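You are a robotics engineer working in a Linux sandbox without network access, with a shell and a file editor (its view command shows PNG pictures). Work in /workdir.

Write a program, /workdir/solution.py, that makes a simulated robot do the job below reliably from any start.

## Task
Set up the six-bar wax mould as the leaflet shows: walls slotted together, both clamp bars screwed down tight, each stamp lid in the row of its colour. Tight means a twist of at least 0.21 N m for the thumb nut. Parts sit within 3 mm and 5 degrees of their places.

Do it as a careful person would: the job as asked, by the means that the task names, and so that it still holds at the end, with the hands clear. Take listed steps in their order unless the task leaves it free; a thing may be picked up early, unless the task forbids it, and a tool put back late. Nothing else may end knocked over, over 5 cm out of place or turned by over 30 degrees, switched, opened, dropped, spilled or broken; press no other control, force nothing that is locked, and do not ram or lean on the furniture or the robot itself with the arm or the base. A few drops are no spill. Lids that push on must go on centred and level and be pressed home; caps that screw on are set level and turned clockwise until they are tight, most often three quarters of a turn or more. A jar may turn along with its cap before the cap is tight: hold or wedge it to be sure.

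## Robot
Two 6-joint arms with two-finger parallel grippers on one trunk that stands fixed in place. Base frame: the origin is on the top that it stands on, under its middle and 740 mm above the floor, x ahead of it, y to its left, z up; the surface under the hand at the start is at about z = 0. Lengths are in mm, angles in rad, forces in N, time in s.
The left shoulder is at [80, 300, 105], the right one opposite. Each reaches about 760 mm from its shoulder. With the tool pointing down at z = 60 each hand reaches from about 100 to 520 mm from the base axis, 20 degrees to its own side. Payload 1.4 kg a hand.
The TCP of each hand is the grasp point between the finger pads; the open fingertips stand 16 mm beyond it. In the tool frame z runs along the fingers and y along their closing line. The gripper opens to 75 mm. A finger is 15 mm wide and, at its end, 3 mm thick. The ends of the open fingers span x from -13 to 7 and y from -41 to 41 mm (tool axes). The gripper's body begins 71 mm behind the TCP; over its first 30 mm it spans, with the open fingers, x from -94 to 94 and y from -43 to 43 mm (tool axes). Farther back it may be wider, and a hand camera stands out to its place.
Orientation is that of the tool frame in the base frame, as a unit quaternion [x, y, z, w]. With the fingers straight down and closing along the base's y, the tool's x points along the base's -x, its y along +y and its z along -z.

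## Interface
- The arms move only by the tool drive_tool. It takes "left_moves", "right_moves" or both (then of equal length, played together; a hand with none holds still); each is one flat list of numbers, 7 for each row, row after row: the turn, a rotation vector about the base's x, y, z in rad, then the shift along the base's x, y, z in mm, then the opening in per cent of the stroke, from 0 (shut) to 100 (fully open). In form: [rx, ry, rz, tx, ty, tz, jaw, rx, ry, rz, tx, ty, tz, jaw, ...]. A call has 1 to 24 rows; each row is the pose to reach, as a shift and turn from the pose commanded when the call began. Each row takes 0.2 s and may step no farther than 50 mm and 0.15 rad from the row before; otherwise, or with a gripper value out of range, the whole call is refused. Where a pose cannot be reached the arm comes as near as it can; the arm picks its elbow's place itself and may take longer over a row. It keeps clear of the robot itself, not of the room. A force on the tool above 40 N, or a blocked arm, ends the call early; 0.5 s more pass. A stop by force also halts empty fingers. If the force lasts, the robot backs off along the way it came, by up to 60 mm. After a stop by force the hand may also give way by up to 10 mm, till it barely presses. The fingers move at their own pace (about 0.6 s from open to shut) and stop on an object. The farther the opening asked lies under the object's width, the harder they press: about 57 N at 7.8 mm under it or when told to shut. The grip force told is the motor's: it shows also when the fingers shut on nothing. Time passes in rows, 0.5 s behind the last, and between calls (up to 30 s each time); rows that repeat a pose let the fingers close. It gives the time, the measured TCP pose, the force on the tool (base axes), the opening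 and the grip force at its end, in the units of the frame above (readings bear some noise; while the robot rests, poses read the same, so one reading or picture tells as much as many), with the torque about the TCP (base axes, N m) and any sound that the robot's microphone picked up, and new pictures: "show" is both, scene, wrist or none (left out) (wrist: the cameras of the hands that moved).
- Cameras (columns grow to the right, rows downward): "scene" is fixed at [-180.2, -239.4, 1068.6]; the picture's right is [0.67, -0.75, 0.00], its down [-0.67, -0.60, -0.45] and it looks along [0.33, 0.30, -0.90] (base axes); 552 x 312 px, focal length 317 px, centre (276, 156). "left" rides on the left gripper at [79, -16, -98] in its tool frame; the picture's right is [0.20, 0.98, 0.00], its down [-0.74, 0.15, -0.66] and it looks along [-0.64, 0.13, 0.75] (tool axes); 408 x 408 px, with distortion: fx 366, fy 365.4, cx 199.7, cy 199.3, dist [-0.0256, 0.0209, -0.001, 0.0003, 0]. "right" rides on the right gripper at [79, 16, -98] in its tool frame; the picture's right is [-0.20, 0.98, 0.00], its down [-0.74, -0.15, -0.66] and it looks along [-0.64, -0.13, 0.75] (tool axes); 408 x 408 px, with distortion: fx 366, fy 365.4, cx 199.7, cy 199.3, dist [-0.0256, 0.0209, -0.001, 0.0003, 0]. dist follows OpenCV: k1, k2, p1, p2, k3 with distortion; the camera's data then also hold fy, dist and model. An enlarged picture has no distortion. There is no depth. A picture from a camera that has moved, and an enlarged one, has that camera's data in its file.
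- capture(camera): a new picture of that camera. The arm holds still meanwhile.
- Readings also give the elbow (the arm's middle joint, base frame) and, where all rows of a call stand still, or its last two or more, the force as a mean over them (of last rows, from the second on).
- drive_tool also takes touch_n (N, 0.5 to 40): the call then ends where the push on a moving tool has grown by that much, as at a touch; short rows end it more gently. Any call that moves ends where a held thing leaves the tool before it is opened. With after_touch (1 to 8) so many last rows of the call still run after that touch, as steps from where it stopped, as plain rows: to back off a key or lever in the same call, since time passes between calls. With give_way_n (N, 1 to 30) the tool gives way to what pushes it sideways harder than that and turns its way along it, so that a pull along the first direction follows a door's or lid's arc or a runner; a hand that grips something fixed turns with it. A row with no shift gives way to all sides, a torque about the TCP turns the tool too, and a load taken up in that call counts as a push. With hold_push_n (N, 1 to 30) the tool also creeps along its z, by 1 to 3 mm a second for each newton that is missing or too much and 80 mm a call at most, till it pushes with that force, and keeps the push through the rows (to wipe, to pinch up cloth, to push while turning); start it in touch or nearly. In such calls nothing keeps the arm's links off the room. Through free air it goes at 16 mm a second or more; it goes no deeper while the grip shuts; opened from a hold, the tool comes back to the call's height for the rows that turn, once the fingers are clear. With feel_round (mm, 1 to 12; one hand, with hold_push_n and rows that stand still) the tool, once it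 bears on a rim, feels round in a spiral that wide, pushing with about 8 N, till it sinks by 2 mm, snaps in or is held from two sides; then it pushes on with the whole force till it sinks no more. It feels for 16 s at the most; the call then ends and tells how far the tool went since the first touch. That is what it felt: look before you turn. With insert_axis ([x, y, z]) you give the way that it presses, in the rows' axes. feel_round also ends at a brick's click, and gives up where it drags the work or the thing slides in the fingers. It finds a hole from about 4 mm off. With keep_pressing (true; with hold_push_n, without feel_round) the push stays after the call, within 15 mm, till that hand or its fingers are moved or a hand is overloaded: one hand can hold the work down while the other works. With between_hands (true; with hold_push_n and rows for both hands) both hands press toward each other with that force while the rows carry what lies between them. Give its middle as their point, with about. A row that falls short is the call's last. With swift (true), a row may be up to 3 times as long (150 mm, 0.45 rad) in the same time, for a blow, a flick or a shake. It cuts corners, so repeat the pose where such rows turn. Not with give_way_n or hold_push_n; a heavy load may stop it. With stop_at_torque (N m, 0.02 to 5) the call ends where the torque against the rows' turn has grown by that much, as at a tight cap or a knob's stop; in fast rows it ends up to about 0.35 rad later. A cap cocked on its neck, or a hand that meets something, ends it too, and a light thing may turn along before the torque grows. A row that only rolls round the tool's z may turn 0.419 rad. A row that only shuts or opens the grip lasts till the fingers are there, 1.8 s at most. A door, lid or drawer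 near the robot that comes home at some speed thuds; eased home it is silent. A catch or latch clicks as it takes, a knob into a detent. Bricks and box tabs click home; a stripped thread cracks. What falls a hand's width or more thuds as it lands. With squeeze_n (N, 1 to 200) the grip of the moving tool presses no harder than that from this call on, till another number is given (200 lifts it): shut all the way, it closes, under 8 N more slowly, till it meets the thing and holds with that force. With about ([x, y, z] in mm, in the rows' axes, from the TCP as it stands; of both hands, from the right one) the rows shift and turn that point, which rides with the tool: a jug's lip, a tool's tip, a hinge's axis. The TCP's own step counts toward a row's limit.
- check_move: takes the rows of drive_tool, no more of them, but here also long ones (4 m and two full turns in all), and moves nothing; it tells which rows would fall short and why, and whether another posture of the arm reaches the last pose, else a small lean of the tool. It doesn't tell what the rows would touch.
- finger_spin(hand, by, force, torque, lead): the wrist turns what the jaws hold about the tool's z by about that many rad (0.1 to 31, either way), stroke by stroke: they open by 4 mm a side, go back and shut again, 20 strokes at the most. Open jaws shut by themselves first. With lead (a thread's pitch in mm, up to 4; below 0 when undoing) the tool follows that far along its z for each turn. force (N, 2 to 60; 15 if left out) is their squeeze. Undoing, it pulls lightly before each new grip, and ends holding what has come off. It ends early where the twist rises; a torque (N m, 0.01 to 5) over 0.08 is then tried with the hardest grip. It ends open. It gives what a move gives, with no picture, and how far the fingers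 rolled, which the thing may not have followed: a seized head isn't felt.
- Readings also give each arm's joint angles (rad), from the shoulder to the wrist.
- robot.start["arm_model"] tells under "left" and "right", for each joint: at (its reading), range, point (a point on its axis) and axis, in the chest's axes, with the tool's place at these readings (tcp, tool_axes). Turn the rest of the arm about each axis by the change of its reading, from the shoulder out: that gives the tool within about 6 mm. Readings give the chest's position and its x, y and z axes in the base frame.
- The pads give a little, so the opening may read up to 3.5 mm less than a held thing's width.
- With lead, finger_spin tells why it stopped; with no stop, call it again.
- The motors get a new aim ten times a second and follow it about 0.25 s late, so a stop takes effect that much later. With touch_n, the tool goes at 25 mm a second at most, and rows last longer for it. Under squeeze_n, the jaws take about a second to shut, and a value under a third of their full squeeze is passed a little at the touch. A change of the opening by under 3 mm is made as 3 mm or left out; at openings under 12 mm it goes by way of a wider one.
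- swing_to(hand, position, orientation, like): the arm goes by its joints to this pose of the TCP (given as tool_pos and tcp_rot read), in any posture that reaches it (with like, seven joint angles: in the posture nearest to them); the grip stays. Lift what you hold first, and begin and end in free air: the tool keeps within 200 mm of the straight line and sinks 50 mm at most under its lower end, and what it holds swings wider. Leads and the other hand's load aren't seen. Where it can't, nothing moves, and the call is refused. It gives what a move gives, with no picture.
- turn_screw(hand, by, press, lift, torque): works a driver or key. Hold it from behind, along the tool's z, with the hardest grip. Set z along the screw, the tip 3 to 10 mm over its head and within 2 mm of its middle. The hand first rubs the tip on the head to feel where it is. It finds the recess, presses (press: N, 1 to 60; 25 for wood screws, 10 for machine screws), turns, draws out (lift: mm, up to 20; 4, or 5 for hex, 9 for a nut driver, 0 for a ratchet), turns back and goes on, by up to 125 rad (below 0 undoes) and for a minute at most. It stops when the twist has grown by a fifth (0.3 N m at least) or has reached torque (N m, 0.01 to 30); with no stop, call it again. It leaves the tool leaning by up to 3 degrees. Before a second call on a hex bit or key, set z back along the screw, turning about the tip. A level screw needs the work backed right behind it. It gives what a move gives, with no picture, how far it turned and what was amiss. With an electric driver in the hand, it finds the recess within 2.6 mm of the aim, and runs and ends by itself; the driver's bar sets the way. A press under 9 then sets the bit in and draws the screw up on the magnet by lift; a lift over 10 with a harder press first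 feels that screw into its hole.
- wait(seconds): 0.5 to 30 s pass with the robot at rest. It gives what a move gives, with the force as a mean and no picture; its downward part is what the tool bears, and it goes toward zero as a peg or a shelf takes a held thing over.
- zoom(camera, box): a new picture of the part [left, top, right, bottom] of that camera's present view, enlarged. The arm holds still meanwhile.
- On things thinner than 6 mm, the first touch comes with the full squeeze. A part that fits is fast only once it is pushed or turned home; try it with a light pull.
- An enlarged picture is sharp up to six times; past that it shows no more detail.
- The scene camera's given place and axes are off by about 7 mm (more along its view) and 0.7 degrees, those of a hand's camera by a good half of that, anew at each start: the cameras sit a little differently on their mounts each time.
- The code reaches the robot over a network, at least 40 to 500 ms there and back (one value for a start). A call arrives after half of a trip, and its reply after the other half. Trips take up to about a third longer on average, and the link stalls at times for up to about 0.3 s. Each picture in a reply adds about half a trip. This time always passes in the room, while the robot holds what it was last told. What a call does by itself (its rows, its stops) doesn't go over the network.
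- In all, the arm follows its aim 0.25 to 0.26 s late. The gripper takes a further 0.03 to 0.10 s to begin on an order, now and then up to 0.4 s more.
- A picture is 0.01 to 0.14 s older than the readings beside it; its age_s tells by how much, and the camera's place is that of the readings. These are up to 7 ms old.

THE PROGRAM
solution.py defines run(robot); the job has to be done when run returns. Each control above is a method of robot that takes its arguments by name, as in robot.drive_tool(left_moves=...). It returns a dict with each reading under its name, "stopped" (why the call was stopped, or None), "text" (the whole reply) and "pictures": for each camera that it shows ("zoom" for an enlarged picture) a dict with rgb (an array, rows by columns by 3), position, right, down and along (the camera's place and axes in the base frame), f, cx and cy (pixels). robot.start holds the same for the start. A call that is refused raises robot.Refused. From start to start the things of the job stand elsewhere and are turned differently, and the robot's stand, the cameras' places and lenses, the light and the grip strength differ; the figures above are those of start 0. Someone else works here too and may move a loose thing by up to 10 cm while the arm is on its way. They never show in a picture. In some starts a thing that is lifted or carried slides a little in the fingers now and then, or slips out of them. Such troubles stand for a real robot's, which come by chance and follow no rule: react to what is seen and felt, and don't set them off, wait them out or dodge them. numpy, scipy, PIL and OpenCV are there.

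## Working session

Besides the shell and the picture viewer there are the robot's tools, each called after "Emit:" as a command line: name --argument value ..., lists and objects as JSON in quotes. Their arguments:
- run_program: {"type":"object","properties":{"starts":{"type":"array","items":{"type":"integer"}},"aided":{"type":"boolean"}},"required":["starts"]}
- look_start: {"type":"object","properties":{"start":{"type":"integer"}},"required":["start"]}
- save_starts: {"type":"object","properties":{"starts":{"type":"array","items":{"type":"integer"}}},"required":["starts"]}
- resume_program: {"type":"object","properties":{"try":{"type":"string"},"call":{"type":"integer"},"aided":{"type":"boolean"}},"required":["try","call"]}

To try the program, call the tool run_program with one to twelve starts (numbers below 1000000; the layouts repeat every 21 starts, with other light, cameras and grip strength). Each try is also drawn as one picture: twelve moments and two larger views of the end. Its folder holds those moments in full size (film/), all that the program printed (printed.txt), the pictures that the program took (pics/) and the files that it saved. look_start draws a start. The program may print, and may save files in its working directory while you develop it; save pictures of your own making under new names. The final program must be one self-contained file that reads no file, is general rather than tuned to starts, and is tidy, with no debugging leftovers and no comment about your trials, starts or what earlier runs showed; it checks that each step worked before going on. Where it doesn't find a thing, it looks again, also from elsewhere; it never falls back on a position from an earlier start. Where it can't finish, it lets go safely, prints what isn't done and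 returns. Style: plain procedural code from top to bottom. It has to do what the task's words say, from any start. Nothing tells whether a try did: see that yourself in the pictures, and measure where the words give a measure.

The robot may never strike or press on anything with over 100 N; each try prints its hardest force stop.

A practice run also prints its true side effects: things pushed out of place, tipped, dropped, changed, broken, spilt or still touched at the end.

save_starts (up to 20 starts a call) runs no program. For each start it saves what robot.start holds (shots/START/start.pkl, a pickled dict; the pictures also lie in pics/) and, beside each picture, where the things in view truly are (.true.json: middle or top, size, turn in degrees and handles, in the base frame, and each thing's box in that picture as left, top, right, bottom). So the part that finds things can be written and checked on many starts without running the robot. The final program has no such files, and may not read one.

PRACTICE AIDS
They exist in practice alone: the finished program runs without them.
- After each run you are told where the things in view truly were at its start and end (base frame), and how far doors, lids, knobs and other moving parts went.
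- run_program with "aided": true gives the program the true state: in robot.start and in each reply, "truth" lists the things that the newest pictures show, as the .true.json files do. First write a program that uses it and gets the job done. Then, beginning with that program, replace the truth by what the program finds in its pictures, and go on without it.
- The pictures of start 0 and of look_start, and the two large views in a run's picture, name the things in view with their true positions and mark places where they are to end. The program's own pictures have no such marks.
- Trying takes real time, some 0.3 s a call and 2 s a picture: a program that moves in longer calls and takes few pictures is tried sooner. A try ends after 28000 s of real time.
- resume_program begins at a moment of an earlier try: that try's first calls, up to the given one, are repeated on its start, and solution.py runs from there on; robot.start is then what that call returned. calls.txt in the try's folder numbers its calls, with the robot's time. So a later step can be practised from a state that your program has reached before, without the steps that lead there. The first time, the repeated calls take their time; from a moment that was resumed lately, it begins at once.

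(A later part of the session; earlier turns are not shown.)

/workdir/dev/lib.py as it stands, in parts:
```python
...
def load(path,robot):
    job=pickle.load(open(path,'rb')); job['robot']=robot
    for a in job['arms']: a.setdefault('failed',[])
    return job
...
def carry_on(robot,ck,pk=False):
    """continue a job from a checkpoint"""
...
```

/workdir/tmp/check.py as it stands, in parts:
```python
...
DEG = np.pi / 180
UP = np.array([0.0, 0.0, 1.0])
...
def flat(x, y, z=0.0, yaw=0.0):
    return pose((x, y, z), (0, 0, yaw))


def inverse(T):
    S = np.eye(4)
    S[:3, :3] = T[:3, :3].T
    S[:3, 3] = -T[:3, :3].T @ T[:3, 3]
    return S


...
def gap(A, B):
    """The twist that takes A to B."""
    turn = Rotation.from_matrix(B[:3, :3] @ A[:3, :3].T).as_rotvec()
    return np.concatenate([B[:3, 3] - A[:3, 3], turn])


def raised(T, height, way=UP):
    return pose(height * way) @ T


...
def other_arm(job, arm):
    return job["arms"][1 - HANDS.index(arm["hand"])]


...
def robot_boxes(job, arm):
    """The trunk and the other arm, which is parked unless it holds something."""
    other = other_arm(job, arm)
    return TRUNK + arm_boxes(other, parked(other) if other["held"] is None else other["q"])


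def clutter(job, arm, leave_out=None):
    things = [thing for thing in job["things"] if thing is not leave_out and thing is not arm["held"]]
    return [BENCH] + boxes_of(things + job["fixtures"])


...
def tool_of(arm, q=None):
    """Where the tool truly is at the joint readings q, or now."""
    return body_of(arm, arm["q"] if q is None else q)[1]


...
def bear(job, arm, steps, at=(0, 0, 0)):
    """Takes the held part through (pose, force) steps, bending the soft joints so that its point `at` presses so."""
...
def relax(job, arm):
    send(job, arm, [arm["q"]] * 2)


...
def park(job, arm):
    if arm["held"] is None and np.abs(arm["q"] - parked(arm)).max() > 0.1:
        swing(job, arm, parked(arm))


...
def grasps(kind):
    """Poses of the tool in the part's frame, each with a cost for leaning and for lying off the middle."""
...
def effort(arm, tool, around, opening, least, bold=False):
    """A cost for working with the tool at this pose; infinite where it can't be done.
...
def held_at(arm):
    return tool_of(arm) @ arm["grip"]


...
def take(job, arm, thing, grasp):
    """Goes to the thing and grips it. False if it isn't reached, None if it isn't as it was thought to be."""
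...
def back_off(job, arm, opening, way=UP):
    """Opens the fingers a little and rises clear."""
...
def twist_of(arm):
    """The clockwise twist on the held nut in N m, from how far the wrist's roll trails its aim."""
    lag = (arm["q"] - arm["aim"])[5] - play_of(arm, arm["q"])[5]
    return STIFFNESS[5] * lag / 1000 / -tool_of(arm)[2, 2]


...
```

View /workdir/tmp/a.png

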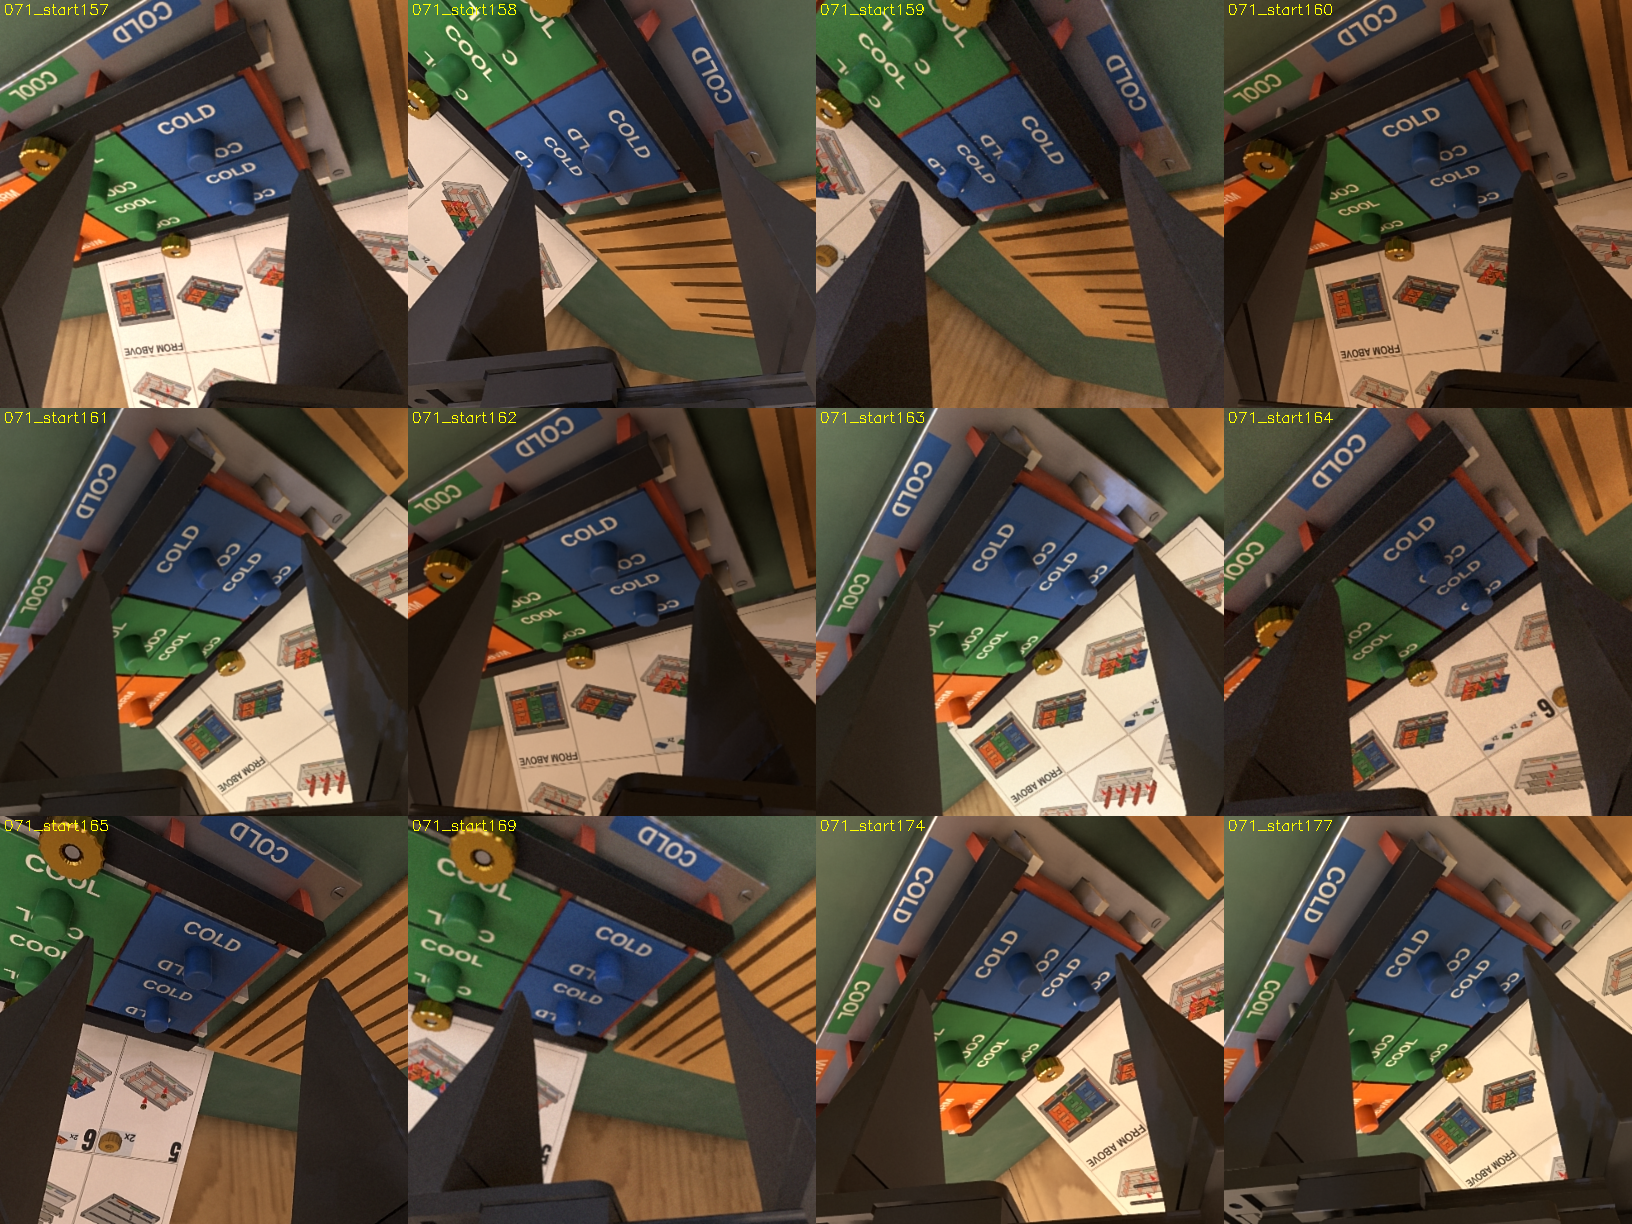

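```bash
cd /workdir && sed -n 120,230p src/l_place.py; grep -n "TIGHT" src/*.py; cat dev/whole.py; sed -n '/^def carry_on/,/^def /p;/^def finish/,/^def /p' dev/lib.py
```

```text
        chance = chance * (1 - 0.85 * np.exp(-0.5 * ((spots - landed)[:, :2] ** 2).sum(1) / play ** 2))
        bias = np.clip(bias + 0.4 * (landed - wanted) * [1, 1, 0], -4, 4)
    return None


def put_bar(job, arm, goal):
    """Finds the stud, and sways the bar outward till it is past the raised middles of the short walls."""
    seat = feel_in(job, arm, goal, STUD_TOP - BAR_SEAT, 0.8)
    if seat is None:
        return False
    outward = job["plate"][:3, 0] * np.sign(goal[0, 3])
    bear(job, arm, between([(held_at(arm), 0 * UP), (raised(seat, 10), -UP), (raised(seat, 2), -3 * UP)], (6, 6)))
    note_("low", gap(seat, held_at(arm))[:3], sunk(arm, seat))
    sway = np.sin(np.outer(np.linspace(0, 2 * np.pi, 24), (3, 3, 0, 0, 0, 2))) * [0.5, 1, 0, 0, 0, 0.6 * DEG]
    for reach in (2.5, 4):
        bear(job, arm, [(nudge(raised(seat, 2), reach * twist), outward - 2.5 * UP) for twist in sway])
        note_("swayed", gap(seat, held_at(arm))[:3], sunk(arm, seat))
    bear(job, arm, [(raised(seat, 2), 0.7 * outward - 2 * UP)] * 5)
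    relax(job, arm)
    return sunk(arm, seat) < 15


PITCH, THREAD = 1.25, 7.5


def twist_of(arm):
    """The clockwise twist on the held nut in N m, from how far the wrist's roll trails its aim."""
    lag = (arm["q"] - arm["aim"])[5] - play_of(arm, arm["q"])[5]
    return STIFFNESS[5] * lag / 1000 / -tool_of(arm)[2, 2]


def take_again(job, arm, T):
    """Finds the nut on its stud near T and grips it anew. Returns where it is, or None."""
    nut = arm["held"]
    for _ in range(3):
        nut["T"], nut["level"] = T, None
        set_jaw(job, arm, opening_for("nut"))
        if close_in(job, arm, nut, inverse(arm["grip"])):
            set_jaw(job, arm, 0)
            note_("again", arm["opening"], gap(T, nut["T"])[:3])
            if not dropped(arm):
                return nut["T"]
    return None


def put_nut(job, arm, goal):
    """Sets the nut on the stud and turns it clockwise, stroke by stroke. True once the twist stays high."""
    seat = feel_in(job, arm, goal, STUD_TOP - NUT_SEAT, 0.8)
    if seat is None:
        return False
    bear(job, arm, shaken(raised(seat, THREAD), -2 * UP, 1, 0, 6))
    note_("on", gap(seat, held_at(arm))[:3])
    around, back = (clutter(job, arm), robot_boxes(job, arm)), inverse(arm["grip"])
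    costs = [effort(arm, seat @ flat(0, 0, 0, -angle * DEG) @ back, around, 37, 9) for angle in range(5, 121, 5)]
    sweep = max(5 * np.cumprod(np.isfinite(costs)).sum(), 30)
    angle, turned, twist, firm = 0, 0, 0, 0

    def nut_at(degrees):
        return seat @ flat(0, 0, max(THREAD - PITCH * turned / 360, 0), -degrees * DEG)

    while firm < 3 and turned < 3600:
        if angle >= sweep or dropped(arm):
            relax(job, arm)
            set_jaw(job, arm, 39)
            follow(job, arm, [solve(arm, nut_at(degrees) @ back)[0] for degrees in np.linspace(angle, 0, 8)[1:]], 40)
            set_jaw(job, arm, 0)
            angle = 0
            if dropped(arm):
                seen = take_again(job, arm, nut_at(0))
                if seen is None:
                    break
                seat = pose((seen - nut_at(0))[:3, 3]) @ seat
        step = min(8 if twist > 0.2 else 30 if turned > 1700 else 120, sweep - angle)
        angles = angle + np.linspace(0, step, 2 + int(step / 6))[1:]
        bear(job, arm, [(nut_at(degrees), -1.5 * UP * (turned < 360)) for degrees in angles])
        angle, turned, twist = angle + step, turned + step, twist_of(arm)
        firm += int(twist > 0.42 and turned > 1500) + 3 * int(twist > 0.68)
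        note_twist(twist)
    note_sweep(sweep, turned)
    relax(job, arm)
    tight = firm >= 2 and turned >= 1200
    if not tight:
        set_jaw(job, arm, opening_for("nut"))
    return tight


def put_lid(job, arm, goal):
    """Finds the cell's mouth and presses the lid's plug into it."""
    seat = feel_in(job, arm, goal, WALL_TOP - LID_SEAT, 0.8)
    if seat is None:
        return False
    bear(job, arm, shaken(seat, -3 * UP, 1, 0.5, 6))
    relax(job, arm)
    note_("pressed", gap(seat, held_at(arm))[:3], sunk(arm, seat))
    return sunk(arm, seat) < 3


PUT = {"long wall": put_long_wall, "short wall": put_short_wall, "bar": put_bar, "nut": put_nut, "lid": put_lid}
import sys; sys.path.insert(0,'/workdir/dev')
import lib
def run(robot): lib.whole(robot)
def carry_on(robot,ck,pk=False):
    """continue a job from a checkpoint"""
    from rec import Rec
    import re
    robot=Rec(robot); robot.n=int(re.findall(r'ck_(\d+)',ck)[0]); job=load('/workdir/runs/'+ck,robot); watch(robot,pk)
    if not any(f['kind']=='rack' for f in job['fixtures']): job['fixtures'].insert(1,{'kind':'rack','T':job['plate']})
    job.pop('views',None)
    steps=[s for s in places(job) if not any(t['set'] and t['kind']==s[0] and np.linalg.norm(t['T'][:3,3]-(job['plate']@s[2])[:3,3])<12 for t in job['things'])]
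    return job,steps
def finish(job,steps):
def finish(job,steps):
    while steps and fill(job,*steps[0]): steps.pop(0)
    for a in job['arms']: park(job,a)
    print('left',[s[0] for s in steps]); save(job)
_run=run
def whole(robot):
```

```bash
cd /workdir && for r in runs/07[01]_start*; do echo -n "$r: "; grep -c finger_spin $r/calls.txt | tr '\n' ' '; awk '{print $4}' $r/calls.txt | sort | uniq -c | tr '\n' ' ' | tr -s ' '; echo; done; head -5 runs/071_start177/calls.txt; ls runs/071_start177/pics | head -5; cat runs/071_start177/printed.txt
```

```text
runs/070_start145: 0  157 capture 314 check_move 657 drive_tool 155 wait 
runs/070_start146: 0  194 capture 553 check_move 1023 drive_tool 192 wait 
runs/070_start147: 0  166 capture 129 check_move 661 drive_tool 164 wait 
runs/070_start148: 0  165 capture 609 check_move 762 drive_tool 163 wait 
runs/070_start149: 0  161 capture 219 check_move 726 drive_tool 159 wait 
runs/070_start150: 0  162 capture 264 check_move 674 drive_tool 160 wait 
runs/070_start151: 0  156 capture 330 check_move 776 drive_tool 154 wait 
runs/070_start152: 0  159 capture 26 check_move 686 drive_tool 157 wait 
runs/070_start153: 0  159 capture 486 check_move 686 drive_tool 157 wait 
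runs/070_start154: 0  161 capture 416 check_move 679 drive_tool 159 wait 
runs/070_start155: 0  163 capture 149 check_move 704 drive_tool 161 wait 
runs/070_start156: 0  168 capture 494 check_move 761 drive_tool 166 wait 
runs/071_start157: 0  162 capture 67 check_move 693 drive_tool 160 wait 
runs/071_start158: 0  159 capture 524 check_move 685 drive_tool 157 wait 
runs/071_start159: 0  231 capture 184 check_move 837 drive_tool 229 wait 
runs/071_start160: 0  155 capture 1083 check_move 691 drive_tool 153 wait 
runs/071_start161: 0  157 capture 356 check_move 722 drive_tool 155 wait 
runs/071_start162: 0  158 capture 182 check_move 681 drive_tool 156 wait 
runs/071_start163: 0  169 capture 505 check_move 725 drive_tool 167 wait 
runs/071_start164: 0  160 capture 532 check_move 668 drive_tool 158 wait 
runs/071_start165: 0  192 capture 231 check_move 739 drive_tool 190 wait 
runs/071_start169: 0  167 capture 414 check_move 726 drive_tool 165 wait 
runs/071_start174: 0  198 capture 594 check_move 802 drive_tool 196 wait 
runs/071_start177: 0  167 capture 496 check_move 741 drive_tool 165 wait 
1 0.1 s capture
2 0.6 s capture
3 4.6 s drive_tool
4 8.8 s drive_tool
5 10.2 s wait
000_left.json
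000_left.png
000_right.json
000_right.png
000_scene.json
The mould is set up.
```

```bash
cd /workdir && cat src/k_pick.py | sed -n 1,175p; ls -d runs/069_start*; ls runs/069_start*/ck_* | awk -F/ '{print $2, $3}' | sort -V | awk '{a[$1]=$2} END{for(k in a) print k,a[k]}'; cat dev/rec.py
```

```text
# ---------------------------------------------------------------- taking and letting go

def neighbours(job, thing, T):
    """The models of what may hide a part of this thing at T."""
    loose = [other for other in job["things"] if other is not thing and not other["set"]]
    near = [other for other in loose if np.linalg.norm(other["T"][:3, 3] - T[:3, 3]) < 300]
    return [(MODELS[other["kind"]], other["T"]) for other in near] + [(job["mould"], job["plate"])]


def sight_thing(job, view, thing, shift, turn):
    """Fits a thing near its known place. False if it isn't there."""
    kind, others = thing["kind"], neighbours(job, thing, thing["T"])
    if thing["level"] is None:
        doubts = doubt(thing["T"], thing["T"], [shift] * 3, [1.5, 1.5, turn * (kind != "nut")])
        fits = [fit([view], MODELS[kind], thing["T"], doubts, others)]
    else:
        guess = levelled(thing["T"], thing["T"][2, 3])
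        starts = [(guess, shift)] + [(guess @ flat(0, side), 2) for side in (0, -7, 7) if shift > 2]
        fits = [fit_part([view], kind, T, reach, turn, others) for T, reach in starts]
        fits = [found for found in fits if suits(view, thing, found["T"]) > -0.03]
    fits = [found for found in fits if found["met"] > 0.55 and found["count"] >= 14]
    if fits:
        thing["T"] = max(fits, key=lambda found: found["met"] + suits(view, thing, found["T"]) / 2)["T"]
    return bool(fits)


def sight_held(job, view):
    """Fits the held part between the pads. False if it isn't seen there."""
    arm = view["arm"]
    kind = arm["held"]["kind"]
    guess = view["tool"] @ centred(arm["grip"], kind)
    for slip in (1, 4):
        doubts = doubt(guess, view["tool"] @ pose(PAD), [slip, 0.4, slip], [0.3, 0.7 * slip, 0.3])
        doubts = np.hstack([doubts, doubt(guess, guess, [0] * 3, [0, 0, 1.5 * slip * (kind == "lid")])])
        found = fit([view], MODELS[kind], guess, doubts, [(job["mould"], job["plate"])])
        if found["met"] > 0.8:
            arm["grip"] = inverse(view["tool"]) @ found["T"]
            return True
    return False


def held_at(arm):
    return tool_of(arm) @ arm["grip"]


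def above(arm, tool, most, way=UP):
    """The highest pose over this one that the arm reaches, up to `most`."""
    heights = [height for height in np.arange(most, 30, -10) if solve(arm, raised(tool, height, way))[1] > 3]
    return raised(tool, max(heights, default=30), way)


def stand_off(job, arm, tool, way):
    """A free pose well clear of this one from which the camera shows what lies between the fingers here."""
    boxes, best = obstacles(job, arm), (-np.inf, above(arm, tool, 90, way))
    for height, back in product((90, 70, 50, 30), (0, 30, 60)):
        T = raised(tool, height, way) @ pose((0, 0, -back))
        q, spare = solve(arm, T)
        sight = carry(inverse(T @ arm["mount"]) @ tool, PAD)
        if spare > 3 and np.abs(sight[:2]).max() < 0.43 * sight[2]:
            halfway = solve(arm, nudge(T, gap(T, raised(tool, 28, way)) / 2))[0]
            room = min(room_at(arm, q, boxes, arm["jaw"]), room_at(arm, halfway, boxes, arm["jaw"]) + 10)
            merit = min(room, 30) + min(gap(tool, T)[:3] @ way, 90) / 4 - back / 10
            best = max(best, (merit, T), key=lambda option: option[0])
    return best[1]


def centred(grip, kind):
    """The pose of a part in the tool's frame once the pads have closed on it."""
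    if kind in GRIP_SPOTS:
        turn = Rotation.align_vectors([(0, np.sign(grip[1, 1]), 0)], [grip[:3, 1]])[0].as_rotvec()
        grip = pose(PAD, turn) @ pose(-PAD) @ grip
    else:
        grip = pose(PAD, (np.arcsin(grip[1, 2]) * np.sign(grip[2, 2]), 0, 0)) @ pose(-PAD) @ grip
    return pose((0, -grip[1, 3], 0)) @ grip


def close_in(job, arm, thing, grasp):
    """Lowers the open fingers round the thing, by sight. False if it isn't there or isn't reached."""
    glide(job, arm, thing["T"] @ raised(grasp, 28))
    if not sight_thing(job, look(job, arm), thing, 1.5, 0.8):
        return False
    settle(job, arm, thing["T"] @ raised(grasp, 26), within(1.5, 3, 1, 1.5))
    glide(job, arm, thing["T"] @ grasp, 8)
    if not sight_thing(job, look(job, arm), thing, 1.2, 0.6) or short_of(arm, thing["T"] @ grasp) > 10:
        return False
    settle(job, arm, thing["T"] @ grasp, within(1.2, 1.2, 0.8, 1))
    return short_of(arm, thing["T"] @ grasp) < 4


def take(job, arm, thing, grasp):
    """Goes to the thing and grips it. False if it isn't reached, None if it isn't as it was thought to be."""
    kind, way = thing["kind"], thing["T"][:3, 2]
    opening, outcome = opening_for(kind, np.arcsin(grasp[2, 1])), False
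    set_jaw(job, arm, opening)
    if not travel(job, arm, solve(arm, stand_off(job, arm, thing["T"] @ grasp, way))[0]):
        return False
    if not sight_thing(job, look(job, arm), thing, 5, 3):
        return None
    if "fall short" in verdict(job, arm, thing["T"] @ grasp):
        note_("BARRED")
        return False
    if close_in(job, arm, thing, grasp):
        set_jaw(job, arm, 0)
        note_("gripped", arm["opening"])
        if holds(arm, kind):
            arm["held"], arm["grip"] = thing, centred(inverse(tool_of(arm)) @ thing["T"], kind)
            return True
        outcome = False if thing["level"] is None else None
    back_off(job, arm, opening, way)
    return outcome


def pick(job, arm, thing, grasp):
    """Takes the thing and lifts it. False if it isn't reached, None if it is lost."""
    outcome = take(job, arm, thing, grasp)
    if outcome:
        glide(job, arm, above(arm, tool_of(arm), 90))
        if dropped(arm):
            back_off(job, arm, opening_for(thing["kind"]))
            return None
    return outcome


def back_off(job, arm, opening, way=UP):
    """Opens the fingers a little and rises clear."""
    if arm["held"] is not None:
        arm["held"]["T"] = held_at(arm)
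    arm["held"], arm["aim"] = None, arm["q"]
    set_jaw(job, arm, opening)
    glide(job, arm, above(arm, tool_of(arm), 70, way), 12)


def bring(job, arm, T):
    """Carries the held part to over the pose T. False if there is no way, or if the part was lost on it."""
    return not dropped(arm) and travel(job, arm, solve(arm, above(arm, T @ inverse(arm["grip"]), 70))[0])


def set_down(job, arm, spots):
    """Stands the held part on the first of the spots that it gets to, else where it was. False if it was lost."""
    thing = arm["held"]
    spot = next((spot for spot in [*spots, thing["T"]] if bring(job, arm, spot)), None)
    there = spot is not None
    if there:
        sight_held(job, look(job, arm))
        glide(job, arm, raised(spot, 8) @ inverse(arm["grip"]), 12)
        settle(job, arm, raised(spot, 8) @ inverse(arm["grip"]), within(3, 2, 0.8, 3))
        bear(job, arm, between([(held_at(arm), 0 * UP), (spot, 0 * UP), (raised(spot, -3), -2 * UP)], (6, 5)))
        relax(job, arm)
        there, thing["level"] = not dropped(arm), level_of(job, thing["kind"], spot)
    back_off(job, arm, opening_for(thing["kind"]))
    return there


def put_aside(job, arm):
    """Stands the held part on a free spot of the bench. False if it was lost."""
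    thing, around = arm["held"], (clutter(job, arm), robot_boxes(job, arm))
    spots = [twin for spot in islice(free_spots(job, thing, [arm["hand"]]), 20) for twin in twins(thing["kind"], spot)]
    costs = [effort(arm, spot @ inverse(arm["grip"]), around, opening_for(thing["kind"]), 3) for spot in spots]
    return set_down(job, arm, [spots[index] for index in np.argsort(costs)[:3] if np.isfinite(costs[index])])


def meetings(job, arm):
    """Ways to show the held flat wall to the other hand, best first: this arm's joint angles and that hand's grasp."""
    other, (kind, upright) = other_arm(job, arm), FALLEN[arm["held"]["kind"]]
    grip, boxes, options = arm["grip"] @ upright, clutter(job, arm) + TRUNK, []
    offers = [(twin @ grasp, cost) for twin in twins(kind, np.eye(4)) for grasp, cost in grasps(kind)]
    offers = [(grasp, cost) for grasp, cost in offers if abs(carry(grasp, PAD)[0] - carry(inverse(grip), PAD)[0]) > 55]
    offers = sorted(offers, key=lambda offer: offer[1])[:40]
    for x, y, z, heading, tilt, roll in np.random.default_rng(0).uniform((230, -70, 150, -np.pi, -0.4, 0.6),
                                                                        (380, 70, 240, np.pi, 0.4, 1.0), (500, 6)):
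        tool = pose((x, y, z)) @ attitude(heading, tilt) @ pose(turn=(-roll * np.sign(grip[1, 2]), 0, 0))
        q, spare = solve(arm, tool)
        if spare > 25 and room_at(arm, q, boxes, load=load_of(arm)) > 40:
runs/069_start281
runs/069_start301
runs/069_start304
runs/069_start305
runs/069_start309
runs/069_start311
runs/069_start321
runs/069_start324
runs/069_start328
runs/069_start329
runs/069_start332
runs/069_start337
069_start311 ck_1957.pkl
069_start321 ck_1500.pkl
069_start304 ck_1067.pkl
069_start281 ck_1104.pkl
069_start332 ck_1580.pkl
069_start305 ck_1521.pkl
069_start324 ck_1951.pkl
069_start309 ck_1130.pkl
069_start337 ck_1528.pkl
069_start328 ck_1950.pkl
069_start329 ck_1363.pkl
069_start301 ck_1458.pkl
"""Development wrapper: records every call."""
import pickle
class Enough(Exception): pass
class Rec:
    limit=4000; trace=True
    def __init__(s,robot): s.r=robot; s.start=robot.start; s.Refused=robot.Refused; s.n=0; s.truth={}; s.note(robot.start); s.last=robot.start
    def note(s,o):
        s.seen=o.get('truth') or []
        if isinstance(s.seen,dict): s.seen=s.seen.get('things',s.seen)
    def __getattr__(s,name):
        f=getattr(s.r,name)
        def g(**k):
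            s.n+=1
            if s.n>s.limit: raise Enough()
            o=f(**k); s.last=o
            if o.get('truth') is not None: s.note(o)
            if o.get('stopped'): print(s.n,'STOPPED',name,o['stopped'][:110]); open('log.txt','a').write('%d STOPPED %s\n'%(s.n,o['stopped']))
            for h in ('left','right'):
                F=o.get(h+'_wrist_force')
                if F is not None and sum(x*x for x in F)>22**2: open('log.txt','a').write('%d   FORCE %s %s %s\n'%(s.n,h,F,o.get(h+'_joint angles')))
            if s.trace and name=='drive_tool':
                h=[x for x in k if x.endswith('_moves')][0][:-6]
                open('trace.txt','a').write('%d rows %d last %s F %s M %s q %s jaw %s\n'%(s.n,len(k[h+'_moves'])//7,[round(x,3) for x in k[h+'_moves'][-7:]],o[h+'_wrist_force'],o[h+'_moment'],o[h+'_joint angles'],o[h+'_opening']))
            return o
        return g
```

```bash
cd /workdir && sed -n '/^def next_move/,/^def /p;/^def grasps/,/^def /p' src/j_plan.py; grep -n "^def " src/j_plan.py src/f_move.py; sed -n '/^def set_jaw/,/^def /p;/^def relax/,/^def /p;/^def drive/,/^def /p;/^def take_reply/,/^def /p' src/f_move.py; grep -n STIFFNESS src/*.py
```

```text
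def grasps(kind):
    """Poses of the tool in the part's frame, each with a cost for leaning and for lying off the middle."""
    spots = sorted({sign * spot for spot in GRIP_SPOTS.get(kind, (0,)) for sign in (1, -1)})
    options = []
    headings = range(0, SYMMETRY[kind], 15 if kind == "lid" else 180)
    for spot, heading, tilt in product(spots, headings, range(-40, 46, 5)):
        tool = attitude(heading * DEG, tilt * DEG) @ pose(-PAD)
        lowest = carry(tool, finger_points(0, FINGER_Z) * [1, 0, 1])[:, 2].min()
        options.append((pose((spot, 0, TIP_HEIGHTS[kind] - lowest)) @ tool, (tilt / 25) ** 2 + (spot / 50) ** 2))
    return options


def opening_for(kind, bank=0.0):
def next_move(job, things, goal):
    """The best move that brings one of these things into its place, or nearer to it. None if there is none."""
    puts = righting(job, things[0]) if things[0]["kind"] in FALLEN else putting(job, things[0], goal)
    takes, moves = [], []
    for thing in sorted(things, key=lambda thing: -distances(thing["T"][None, :3, 3], TRUNK)[0]):
        takes.append(taking(job, thing, min([move["cost"] for move in moves], default=np.inf)))
        moves.append(best_move(job, thing, takes[-1], puts))
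    easiest = np.argmin([take["least"].min() for take in takes])
    if min(move["cost"] for move in moves) > takes[easiest]["least"].min() + RELAY_COST + 1.5:
        moves += relays(job, moves[easiest]["thing"], takes[easiest], puts)
    best = min(moves, key=lambda move: move["cost"])
    return best if np.isfinite(best["cost"]) else None
src/j_plan.py:15:def grasps(kind):
src/j_plan.py:27:def opening_for(kind, bank=0.0):
src/j_plan.py:31:def tipped(kind, T, bank):
src/j_plan.py:37:def crowding(arm, q, robot, opening):
src/j_plan.py:42:def effort(arm, tool, around, opening, least, bold=False):
src/j_plan.py:59:def efforts(job, thing, poses, opening, least, wanted=True, bold=False):
src/j_plan.py:70:def squeeze(job, arm, tool):
src/j_plan.py:82:def strike_refused(job, kind, takes, worst):
src/j_plan.py:100:def taking(job, thing, worst):
src/j_plan.py:120:def putting(job, thing, goal):
src/j_plan.py:132:def righting(job, thing):
src/j_plan.py:146:def best_move(job, thing, takes, puts):
src/j_plan.py:156:def free_spots(job, thing, hands):
src/j_plan.py:173:def relays(job, thing, takes, puts):
src/j_plan.py:185:def next_move(job, things, goal):
src/f_move.py:8:def new_arm(robot, hand):
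src/f_move.py:17:def set_error(arm, error):
src/f_move.py:24:def tool_of(arm, q=None):
src/f_move.py:29:def short_of(arm, T):
src/f_move.py:33:def solve(arm, T):
src/f_move.py:41:def play_of(arm, q):
src/f_move.py:47:def note(job, reply):
src/f_move.py:54:def stride(arm, a, b):
src/f_move.py:60:def rows_for(arm, aims):
src/f_move.py:67:def send(job, arm, aims):
src/f_move.py:82:def verdict(job, arm, tool):
src/f_move.py:87:def paced(arm, path, pace):
src/f_move.py:97:def led(arm, path, lead):
src/f_move.py:108:def follow(job, arm, path, pace):
src/f_move.py:117:def bear(job, arm, steps, at=(0, 0, 0)):
src/f_move.py:128:def between(steps, counts):
src/f_move.py:134:def relax(job, arm):
src/f_move.py:138:def glide(job, arm, T, pace=15):
src/f_move.py:145:def trim(job, arm, T, allowed):
src/f_move.py:162:def settle(job, arm, T, allowed, tries=5):
src/f_move.py:175:def within(side, height, tilt, yaw):
src/f_move.py:179:def set_jaw(job, arm, opening):
src/f_move.py:185:def holds(arm, kind):
src/f_move.py:189:def dropped(arm):
src/f_move.py:193:def load_of(arm):
src/f_move.py:197:def detours(start, goal):
src/f_move.py:208:def stations(arm, start, path):
src/f_move.py:212:def free_paths(job, arm, start, goal):
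src/f_move.py:226:def swing(job, arm, goal):
src/f_move.py:239:def park(job, arm):
src/f_move.py:244:def travel(job, arm, goal):
def relax(job, arm):
    send(job, arm, [arm["q"]] * 2)


def glide(job, arm, T, pace=15):
def set_jaw(job, arm, opening):
    if arm["jaw"] != opening:
        arm["jaw"] = opening
        send(job, arm, [arm["aim"]] * 2)


def holds(arm, kind):
src/f_move.py:5:STIFFNESS = np.array([65, 65, 70, 8, 8, 8]) * 1000.0
src/f_move.py:124:        bends.append(wrench @ jacobian(arm["hand"], path[-1]) / STIFFNESS)
src/l_place.py:148:    return STIFFNESS[5] * lag / 1000 / -tool_of(arm)[2, 2]
```

```bash
cd /workdir && cat > dev/tight.py <<'E'
"""independent check of tightness: regrip each nut and twist, logging the robot's moment reading against the true turn"""
import sys; sys.path.insert(0,'/workdir/dev')
import lib
from lib import *
def check(robot,ck):
    job,steps=carry_on(robot,ck)
    rb=job['robot']
    arm=job['arms'][0] if job['plate'][1,3]>50 else job['arms'][1]
    for nut in [t for t in job['things'] if t['kind']=='nut']:
        park(job,other_arm(job,arm))
        around=(clutter(job,arm),robot_boxes(job,arm))
        opts=[(tw,g) for tw in [nut['T']@flat(0,0,0,a*DEG) for a in range(0,360,15)] for g,c in grasps('nut') if c<0.7]
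        cost=[max(effort(arm,tw@flat(0,0,0,-a*DEG)@g,around,37,5) for a in (0,20))+abs(g[2,0])*3 for tw,g in opts]
        tw,g=opts[int(np.argmin(cost))]
        nut['T'],nut['level']=tw,None
        ok=take(job,arm,nut,g)
        print('nut',nut['T'][:3,3].round(),'taken',ok,'cost',min(cost))
        if not ok: continue
        seat=held_at(arm)
        def true_turn():
            rb.capture(camera=arm['hand'])
            n=[t for t in rb.seen if 'nut' in str(t.get('name',t))and np.linalg.norm(np.array(t['middle'])[:2]-seat[:2,3])<40]
            return [{k:v for k,v in t.items() if 'turn' in k} for t in n]
        print('  start M',rb.last[arm['hand']+'_moment'],true_turn())
        for a in np.arange(1,12.1,1):
            bear(job,arm,[(seat@flat(0,0,0,-a*DEG),0*UP)]*2)
            M=rb.last[arm['hand']+'_moment']
            print('  %2d deg  Mz %.2f  lag-twist %.2f'%(a,M[2],twist_of(arm)),true_turn())
            if twist_of(arm)>0.6: break
        relax(job,arm)
        back_off(job,arm,45)
        # the same roll with empty fingers
        tool=tool_of(arm); arm['grip']=inverse(tool)@raised(seat,gap(seat@inverse(arm['grip']),tool)[2]); s2=held_at(arm)
        for a in (2,4,6,8):
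            bear(job,arm,[(s2@flat(0,0,0,-a*DEG),0*UP)]*2)
            print('  empty %d deg Mz %.2f lag-twist %.2f'%(a,rb.last[arm['hand']+'_moment'][2],twist_of(arm)))
E
cat > solution.py <<'E'
import sys; sys.path.insert(0,'/workdir/dev')
import tight
def run(robot): tight.check(robot,'069_start304/ck_1067.pkl')
E
python3 -c "
import sys; sys.path.insert(0,'/workdir/dev')
import tight"; tail -3 runs/069_start304/calls.txt; ls runs/069_start304/ck_* | sort -V | tail -3
```

```text
1100 1906.8 s wait
1101 1906.9 s capture
1102 1912.4 s drive_tool
runs/069_start304/ck_1005.pkl
runs/069_start304/ck_1030.pkl
runs/069_start304/ck_1067.pkl
```

Emit:
resume_program --try "069_start304" --call 1067 --aided true

```text
start 304: the program crashed; ended at 1871 s after 18 calls; force stops 0; side effects: cast nut is still touched; picture: runs/072_start304/film.png
truly, at the start (base frame, mm): long mould wall middle [376.0, 412.0, 21.0], turned 0.0 degrees; long mould wall middle [376.0, 448.0, 21.0], turned 0.0 degrees; long mould wall middle [376.0, 484.0, 21.0], turned 0.0 degrees; short mould wall middle [376.0, 520.0, 18.0], turned 0.0 degrees; short mould wall middle [376.0, 556.0, 18.0], turned 0.0 degrees; short mould wall middle [266.0, 676.0, 14.0], turned -170.0 degrees; short mould wall middle [376.0, 628.0, 18.0], turned 0.0 degrees; clamp bar middle [184.0, 205.0, 6.0], turned -102.0 degrees; clamp bar middle [258.0, 216.0, 6.0], turned -91.0 degrees; stamp lid middle [313.0, -191.0, 16.0], turned -103.0 degrees; stamp lid middle [673.0, -166.0, 16.0], turned -63.0 degrees; stamp lid middle [280.0, -50.0, 16.0], turned -58.0 degrees; stamp lid middle [524.0, -147.0, 16.0], turned 76.0 degrees; stamp lid middle [412.0, -304.0, 16.0], turned -150.0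 degrees; thumb nut middle [189.0, -38.0, 9.0], turned -159.0 degrees; thumb nut middle [101.0, -74.0, 9.0], turned 101.0 degrees
truly, at the end (base frame, mm): long mould wall middle [464.0, 200.0, 27.0], turned 90.0 degrees; long mould wall middle [401.0, 200.0, 27.0], turned -90.0 degrees; long mould wall middle [338.0, 200.0, 27.0], turned -90.0 degrees; short mould wall middle [401.0, 65.0, 30.0], turned 0.0 degrees; short mould wall middle [401.0, 155.0, 30.0], turned 0.0 degrees; short mould wall middle [401.0, 245.0, 30.0], turned -180.0 degrees; short mould wall middle [401.0, 335.0, 30.0], turned 0.0 degrees; clamp bar middle [323.0, 199.0, 44.0], turned -90.0 degrees; clamp bar middle [479.0, 200.0, 44.0], turned 90.0 degrees; stamp lid middle [433.0, 290.0, 54.0], turned 90.0 degrees; stamp lid middle [369.0, 200.0, 54.0], turned 90.0 degrees; stamp lid middle [432.0, 200.0, 54.0], turned -90.0 degrees; stamp lid middle [369.0, 110.0, 54.0], turned 90.0 degrees; stamp lid middle [432.0, 111.0, 54.0], turned -90.0 degrees; thumb nut middle [479.0, 200.0, 59.0], turned -121.0 degrees; thumb nut middle [323.0, 200.0, 59.0], turned 136.0 degrees
nut [481. 200.  51.] taken True cost 1.4318806281803345
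Traceback (most recent call last):
  File "solution.py", line 3, in run
    def run(robot): tight.check(robot,'069_start304/ck_1067.pkl')
                    ~~~~~~~~~~~^^^^^^^^^^^^^^^^^^^^^^^^^^^^^^^^^^
  File "/workdir/dev/tight.py", line 24, in check
    print('  start M',rb.last[arm['hand']+'_moment'],true_turn())
                                                     ~~~~~~~~~^^
  File "/workdir/dev/tight.py", line 22, in true_turn
    n=[t for t in rb.seen if 'nut' in str(t.get('name',t))and np.linalg.norm(np.array(t['middle'])[:2]-seat[:2,3])<40]
                                                                                      ~^^^^^^^^^^
KeyError: 'middle'
```

```bash
cd /workdir && python3 -c "
import json,glob
f=glob.glob('shots/0/pics/*scene*.true.json')[0]; d=json.load(open(f)); d=d if isinstance(d,list) else d.get('things',d)
print([t for t in d if 'nut' in str(t)][:1])"
```

```text
[{'name': 'thumb nut', 'centre': [417.0, -143.0, 9.0], 'size': [28.0, 28.0, 17.0], 'yaw': 167.0, 'tilt': 0, 'foot_top_z': [0.0, 17.0], 'box': [362, 159, 370, 167]}]
```

```bash
cd /workdir && sed -i "s/t\['middle'\]/t['centre']/; s/if 'turn' in k/if 'yaw' in k/" dev/tight.py
```

```text
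(no output)
```

Emit:
resume_program --try "069_start304" --call 1067 --aided true

```text
start 304: the program ran to its end; ended at 1927 s after 87 calls; force stops 0; side effects: none; picture: runs/073_start304/film.png
truly, at the start (base frame, mm): long mould wall middle [376.0, 412.0, 21.0], turned 0.0 degrees; long mould wall middle [376.0, 448.0, 21.0], turned 0.0 degrees; long mould wall middle [376.0, 484.0, 21.0], turned 0.0 degrees; short mould wall middle [376.0, 520.0, 18.0], turned 0.0 degrees; short mould wall middle [376.0, 556.0, 18.0], turned 0.0 degrees; short mould wall middle [266.0, 676.0, 14.0], turned -170.0 degrees; short mould wall middle [376.0, 628.0, 18.0], turned 0.0 degrees; clamp bar middle [184.0, 205.0, 6.0], turned -102.0 degrees; clamp bar middle [258.0, 216.0, 6.0], turned -91.0 degrees; stamp lid middle [313.0, -191.0, 16.0], turned -103.0 degrees; stamp lid middle [673.0, -166.0, 16.0], turned -63.0 degrees; stamp lid middle [280.0, -50.0, 16.0], turned -58.0 degrees; stamp lid middle [524.0, -147.0, 16.0], turned 76.0 degrees; stamp lid middle [412.0, -304.0, 16.0], turned -150.0 degrees; thumb nut middle [189.0, -38.0, 9.0], turned -159.0 degrees; thumb nut middle [101.0, -74.0, 9.0], turned 101.0 degrees
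truly, at the end (base frame, mm): long mould wall middle [464.0, 200.0, 27.0], turned 90.0 degrees; long mould wall middle [401.0, 200.0, 27.0], turned -90.0 degrees; long mould wall middle [338.0, 200.0, 27.0], turned -90.0 degrees; short mould wall middle [401.0, 65.0, 30.0], turned 0.0 degrees; short mould wall middle [401.0, 155.0, 30.0], turned 0.0 degrees; short mould wall middle [401.0, 245.0, 30.0], turned -180.0 degrees; clamp bar middle [323.0, 199.0, 44.0], turned -90.0 degrees; clamp bar middle [479.0, 200.0, 44.0], turned 90.0 degrees; stamp lid middle [433.0, 290.0, 54.0], turned 90.0 degrees; stamp lid middle [313.0, -191.0, 16.0], turned -103.0 degrees; stamp lid middle [369.0, 200.0, 54.0], turned 90.0 degrees; stamp lid middle [432.0, 200.0, 54.0], turned -90.0 degrees; stamp lid middle [369.0, 110.0, 54.0], turned 90.0 degrees; stamp lid middle [432.0, 111.0, 54.0], turned -90.0 degrees; thumb nut middle [479.0, 200.0, 59.0], turned -121.0 degrees; thumb nut middle [323.0, 200.0, 59.0], turned 135.0 degrees
nut [481. 200.  51.] taken True cost 1.4318806281803345
  start M [-0.12, -0.07, 0.05] [{'yaw': -121.0}]
   1 deg  Mz 0.16  lag-twist 0.12 [{'yaw': -121.0}]
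   2 deg  Mz 0.30  lag-twist 0.26 [{'yaw': -121.0}]
   3 deg  Mz 0.42  lag-twist 0.35 [{'yaw': -121.0}]
   4 deg  Mz 0.45  lag-twist 0.41 [{'yaw': -121.0}]
   5 deg  Mz 0.48  lag-twist 0.38 [{'yaw': -121.0}]
   6 deg  Mz 0.43  lag-twist 0.35 [{'yaw': -121.0}]
   7 deg  Mz 0.39  lag-twist 0.35 [{'yaw': -121.0}]
   8 deg  Mz 0.37  lag-twist 0.32 [{'yaw': -121.0}]
   9 deg  Mz 0.35  lag-twist 0.30 [{'yaw': -121.0}]
  10 deg  Mz 0.29  lag-twist 0.27 [{'yaw': -121.0}]
  11 deg  Mz 0.21  lag-twist 0.20 [{'yaw': -121.0}]
  12 deg  Mz 0.17  lag-twist 0.20 [{'yaw': -121.0}]
  empty 2 deg Mz 0.02 lag-twist 0.03
  empty 4 deg Mz 0.03 lag-twist 0.05
  empty 6 deg Mz 0.08 lag-twist 0.05
  empty 8 deg Mz 0.06 lag-twist 0.01
nut [325. 199.  49.] taken True cost 0.6697663309844711
  start M [-0.07, -0.27, 0.04] [{'yaw': 136.0}]
   1 deg  Mz 0.22  lag-twist 0.11 [{'yaw': 136.0}]
   2 deg  Mz 0.35  lag-twist 0.22 [{'yaw': 136.0}]
   3 deg  Mz 0.39  lag-twist 0.34 [{'yaw': 136.0}]
   4 deg  Mz 0.47  lag-twist 0.44 [{'yaw': 136.0}]
   5 deg  Mz 0.58  lag-twist 0.51 [{'yaw': 136.0}]
   6 deg  Mz 0.66  lag-twist 0.57 [{'yaw': 136.0}]
   7 deg  Mz 0.63  lag-twist 0.57 [{'yaw': 135.0}]
   8 deg  Mz 0.67  lag-twist 0.62 [{'yaw': 135.0}]
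  empty 2 deg Mz -0.01 lag-twist 0.01
  empty 4 deg Mz 0.06 lag-twist 0.02
  empty 6 deg Mz 0.05 lag-twist 0.00
  empty 8 deg Mz 0.02 lag-twist 0.07
```

```bash
cd /workdir && cp tmp/final_069.py solution.py && cmp solution.py runs/071_start177/solution.py && echo identical; python3 -c "
import random
random.seed(5)
want=[1,9,13,14,17,18,6,0,3,11,16,20]
print([21*random.randrange(50,47000)+w for w in want])"
```

```text
identical
[858313, 352599, 494479, 951293, 898418, 730524, 40956, 641865, 343794, 894212, 72424, 216929]
```

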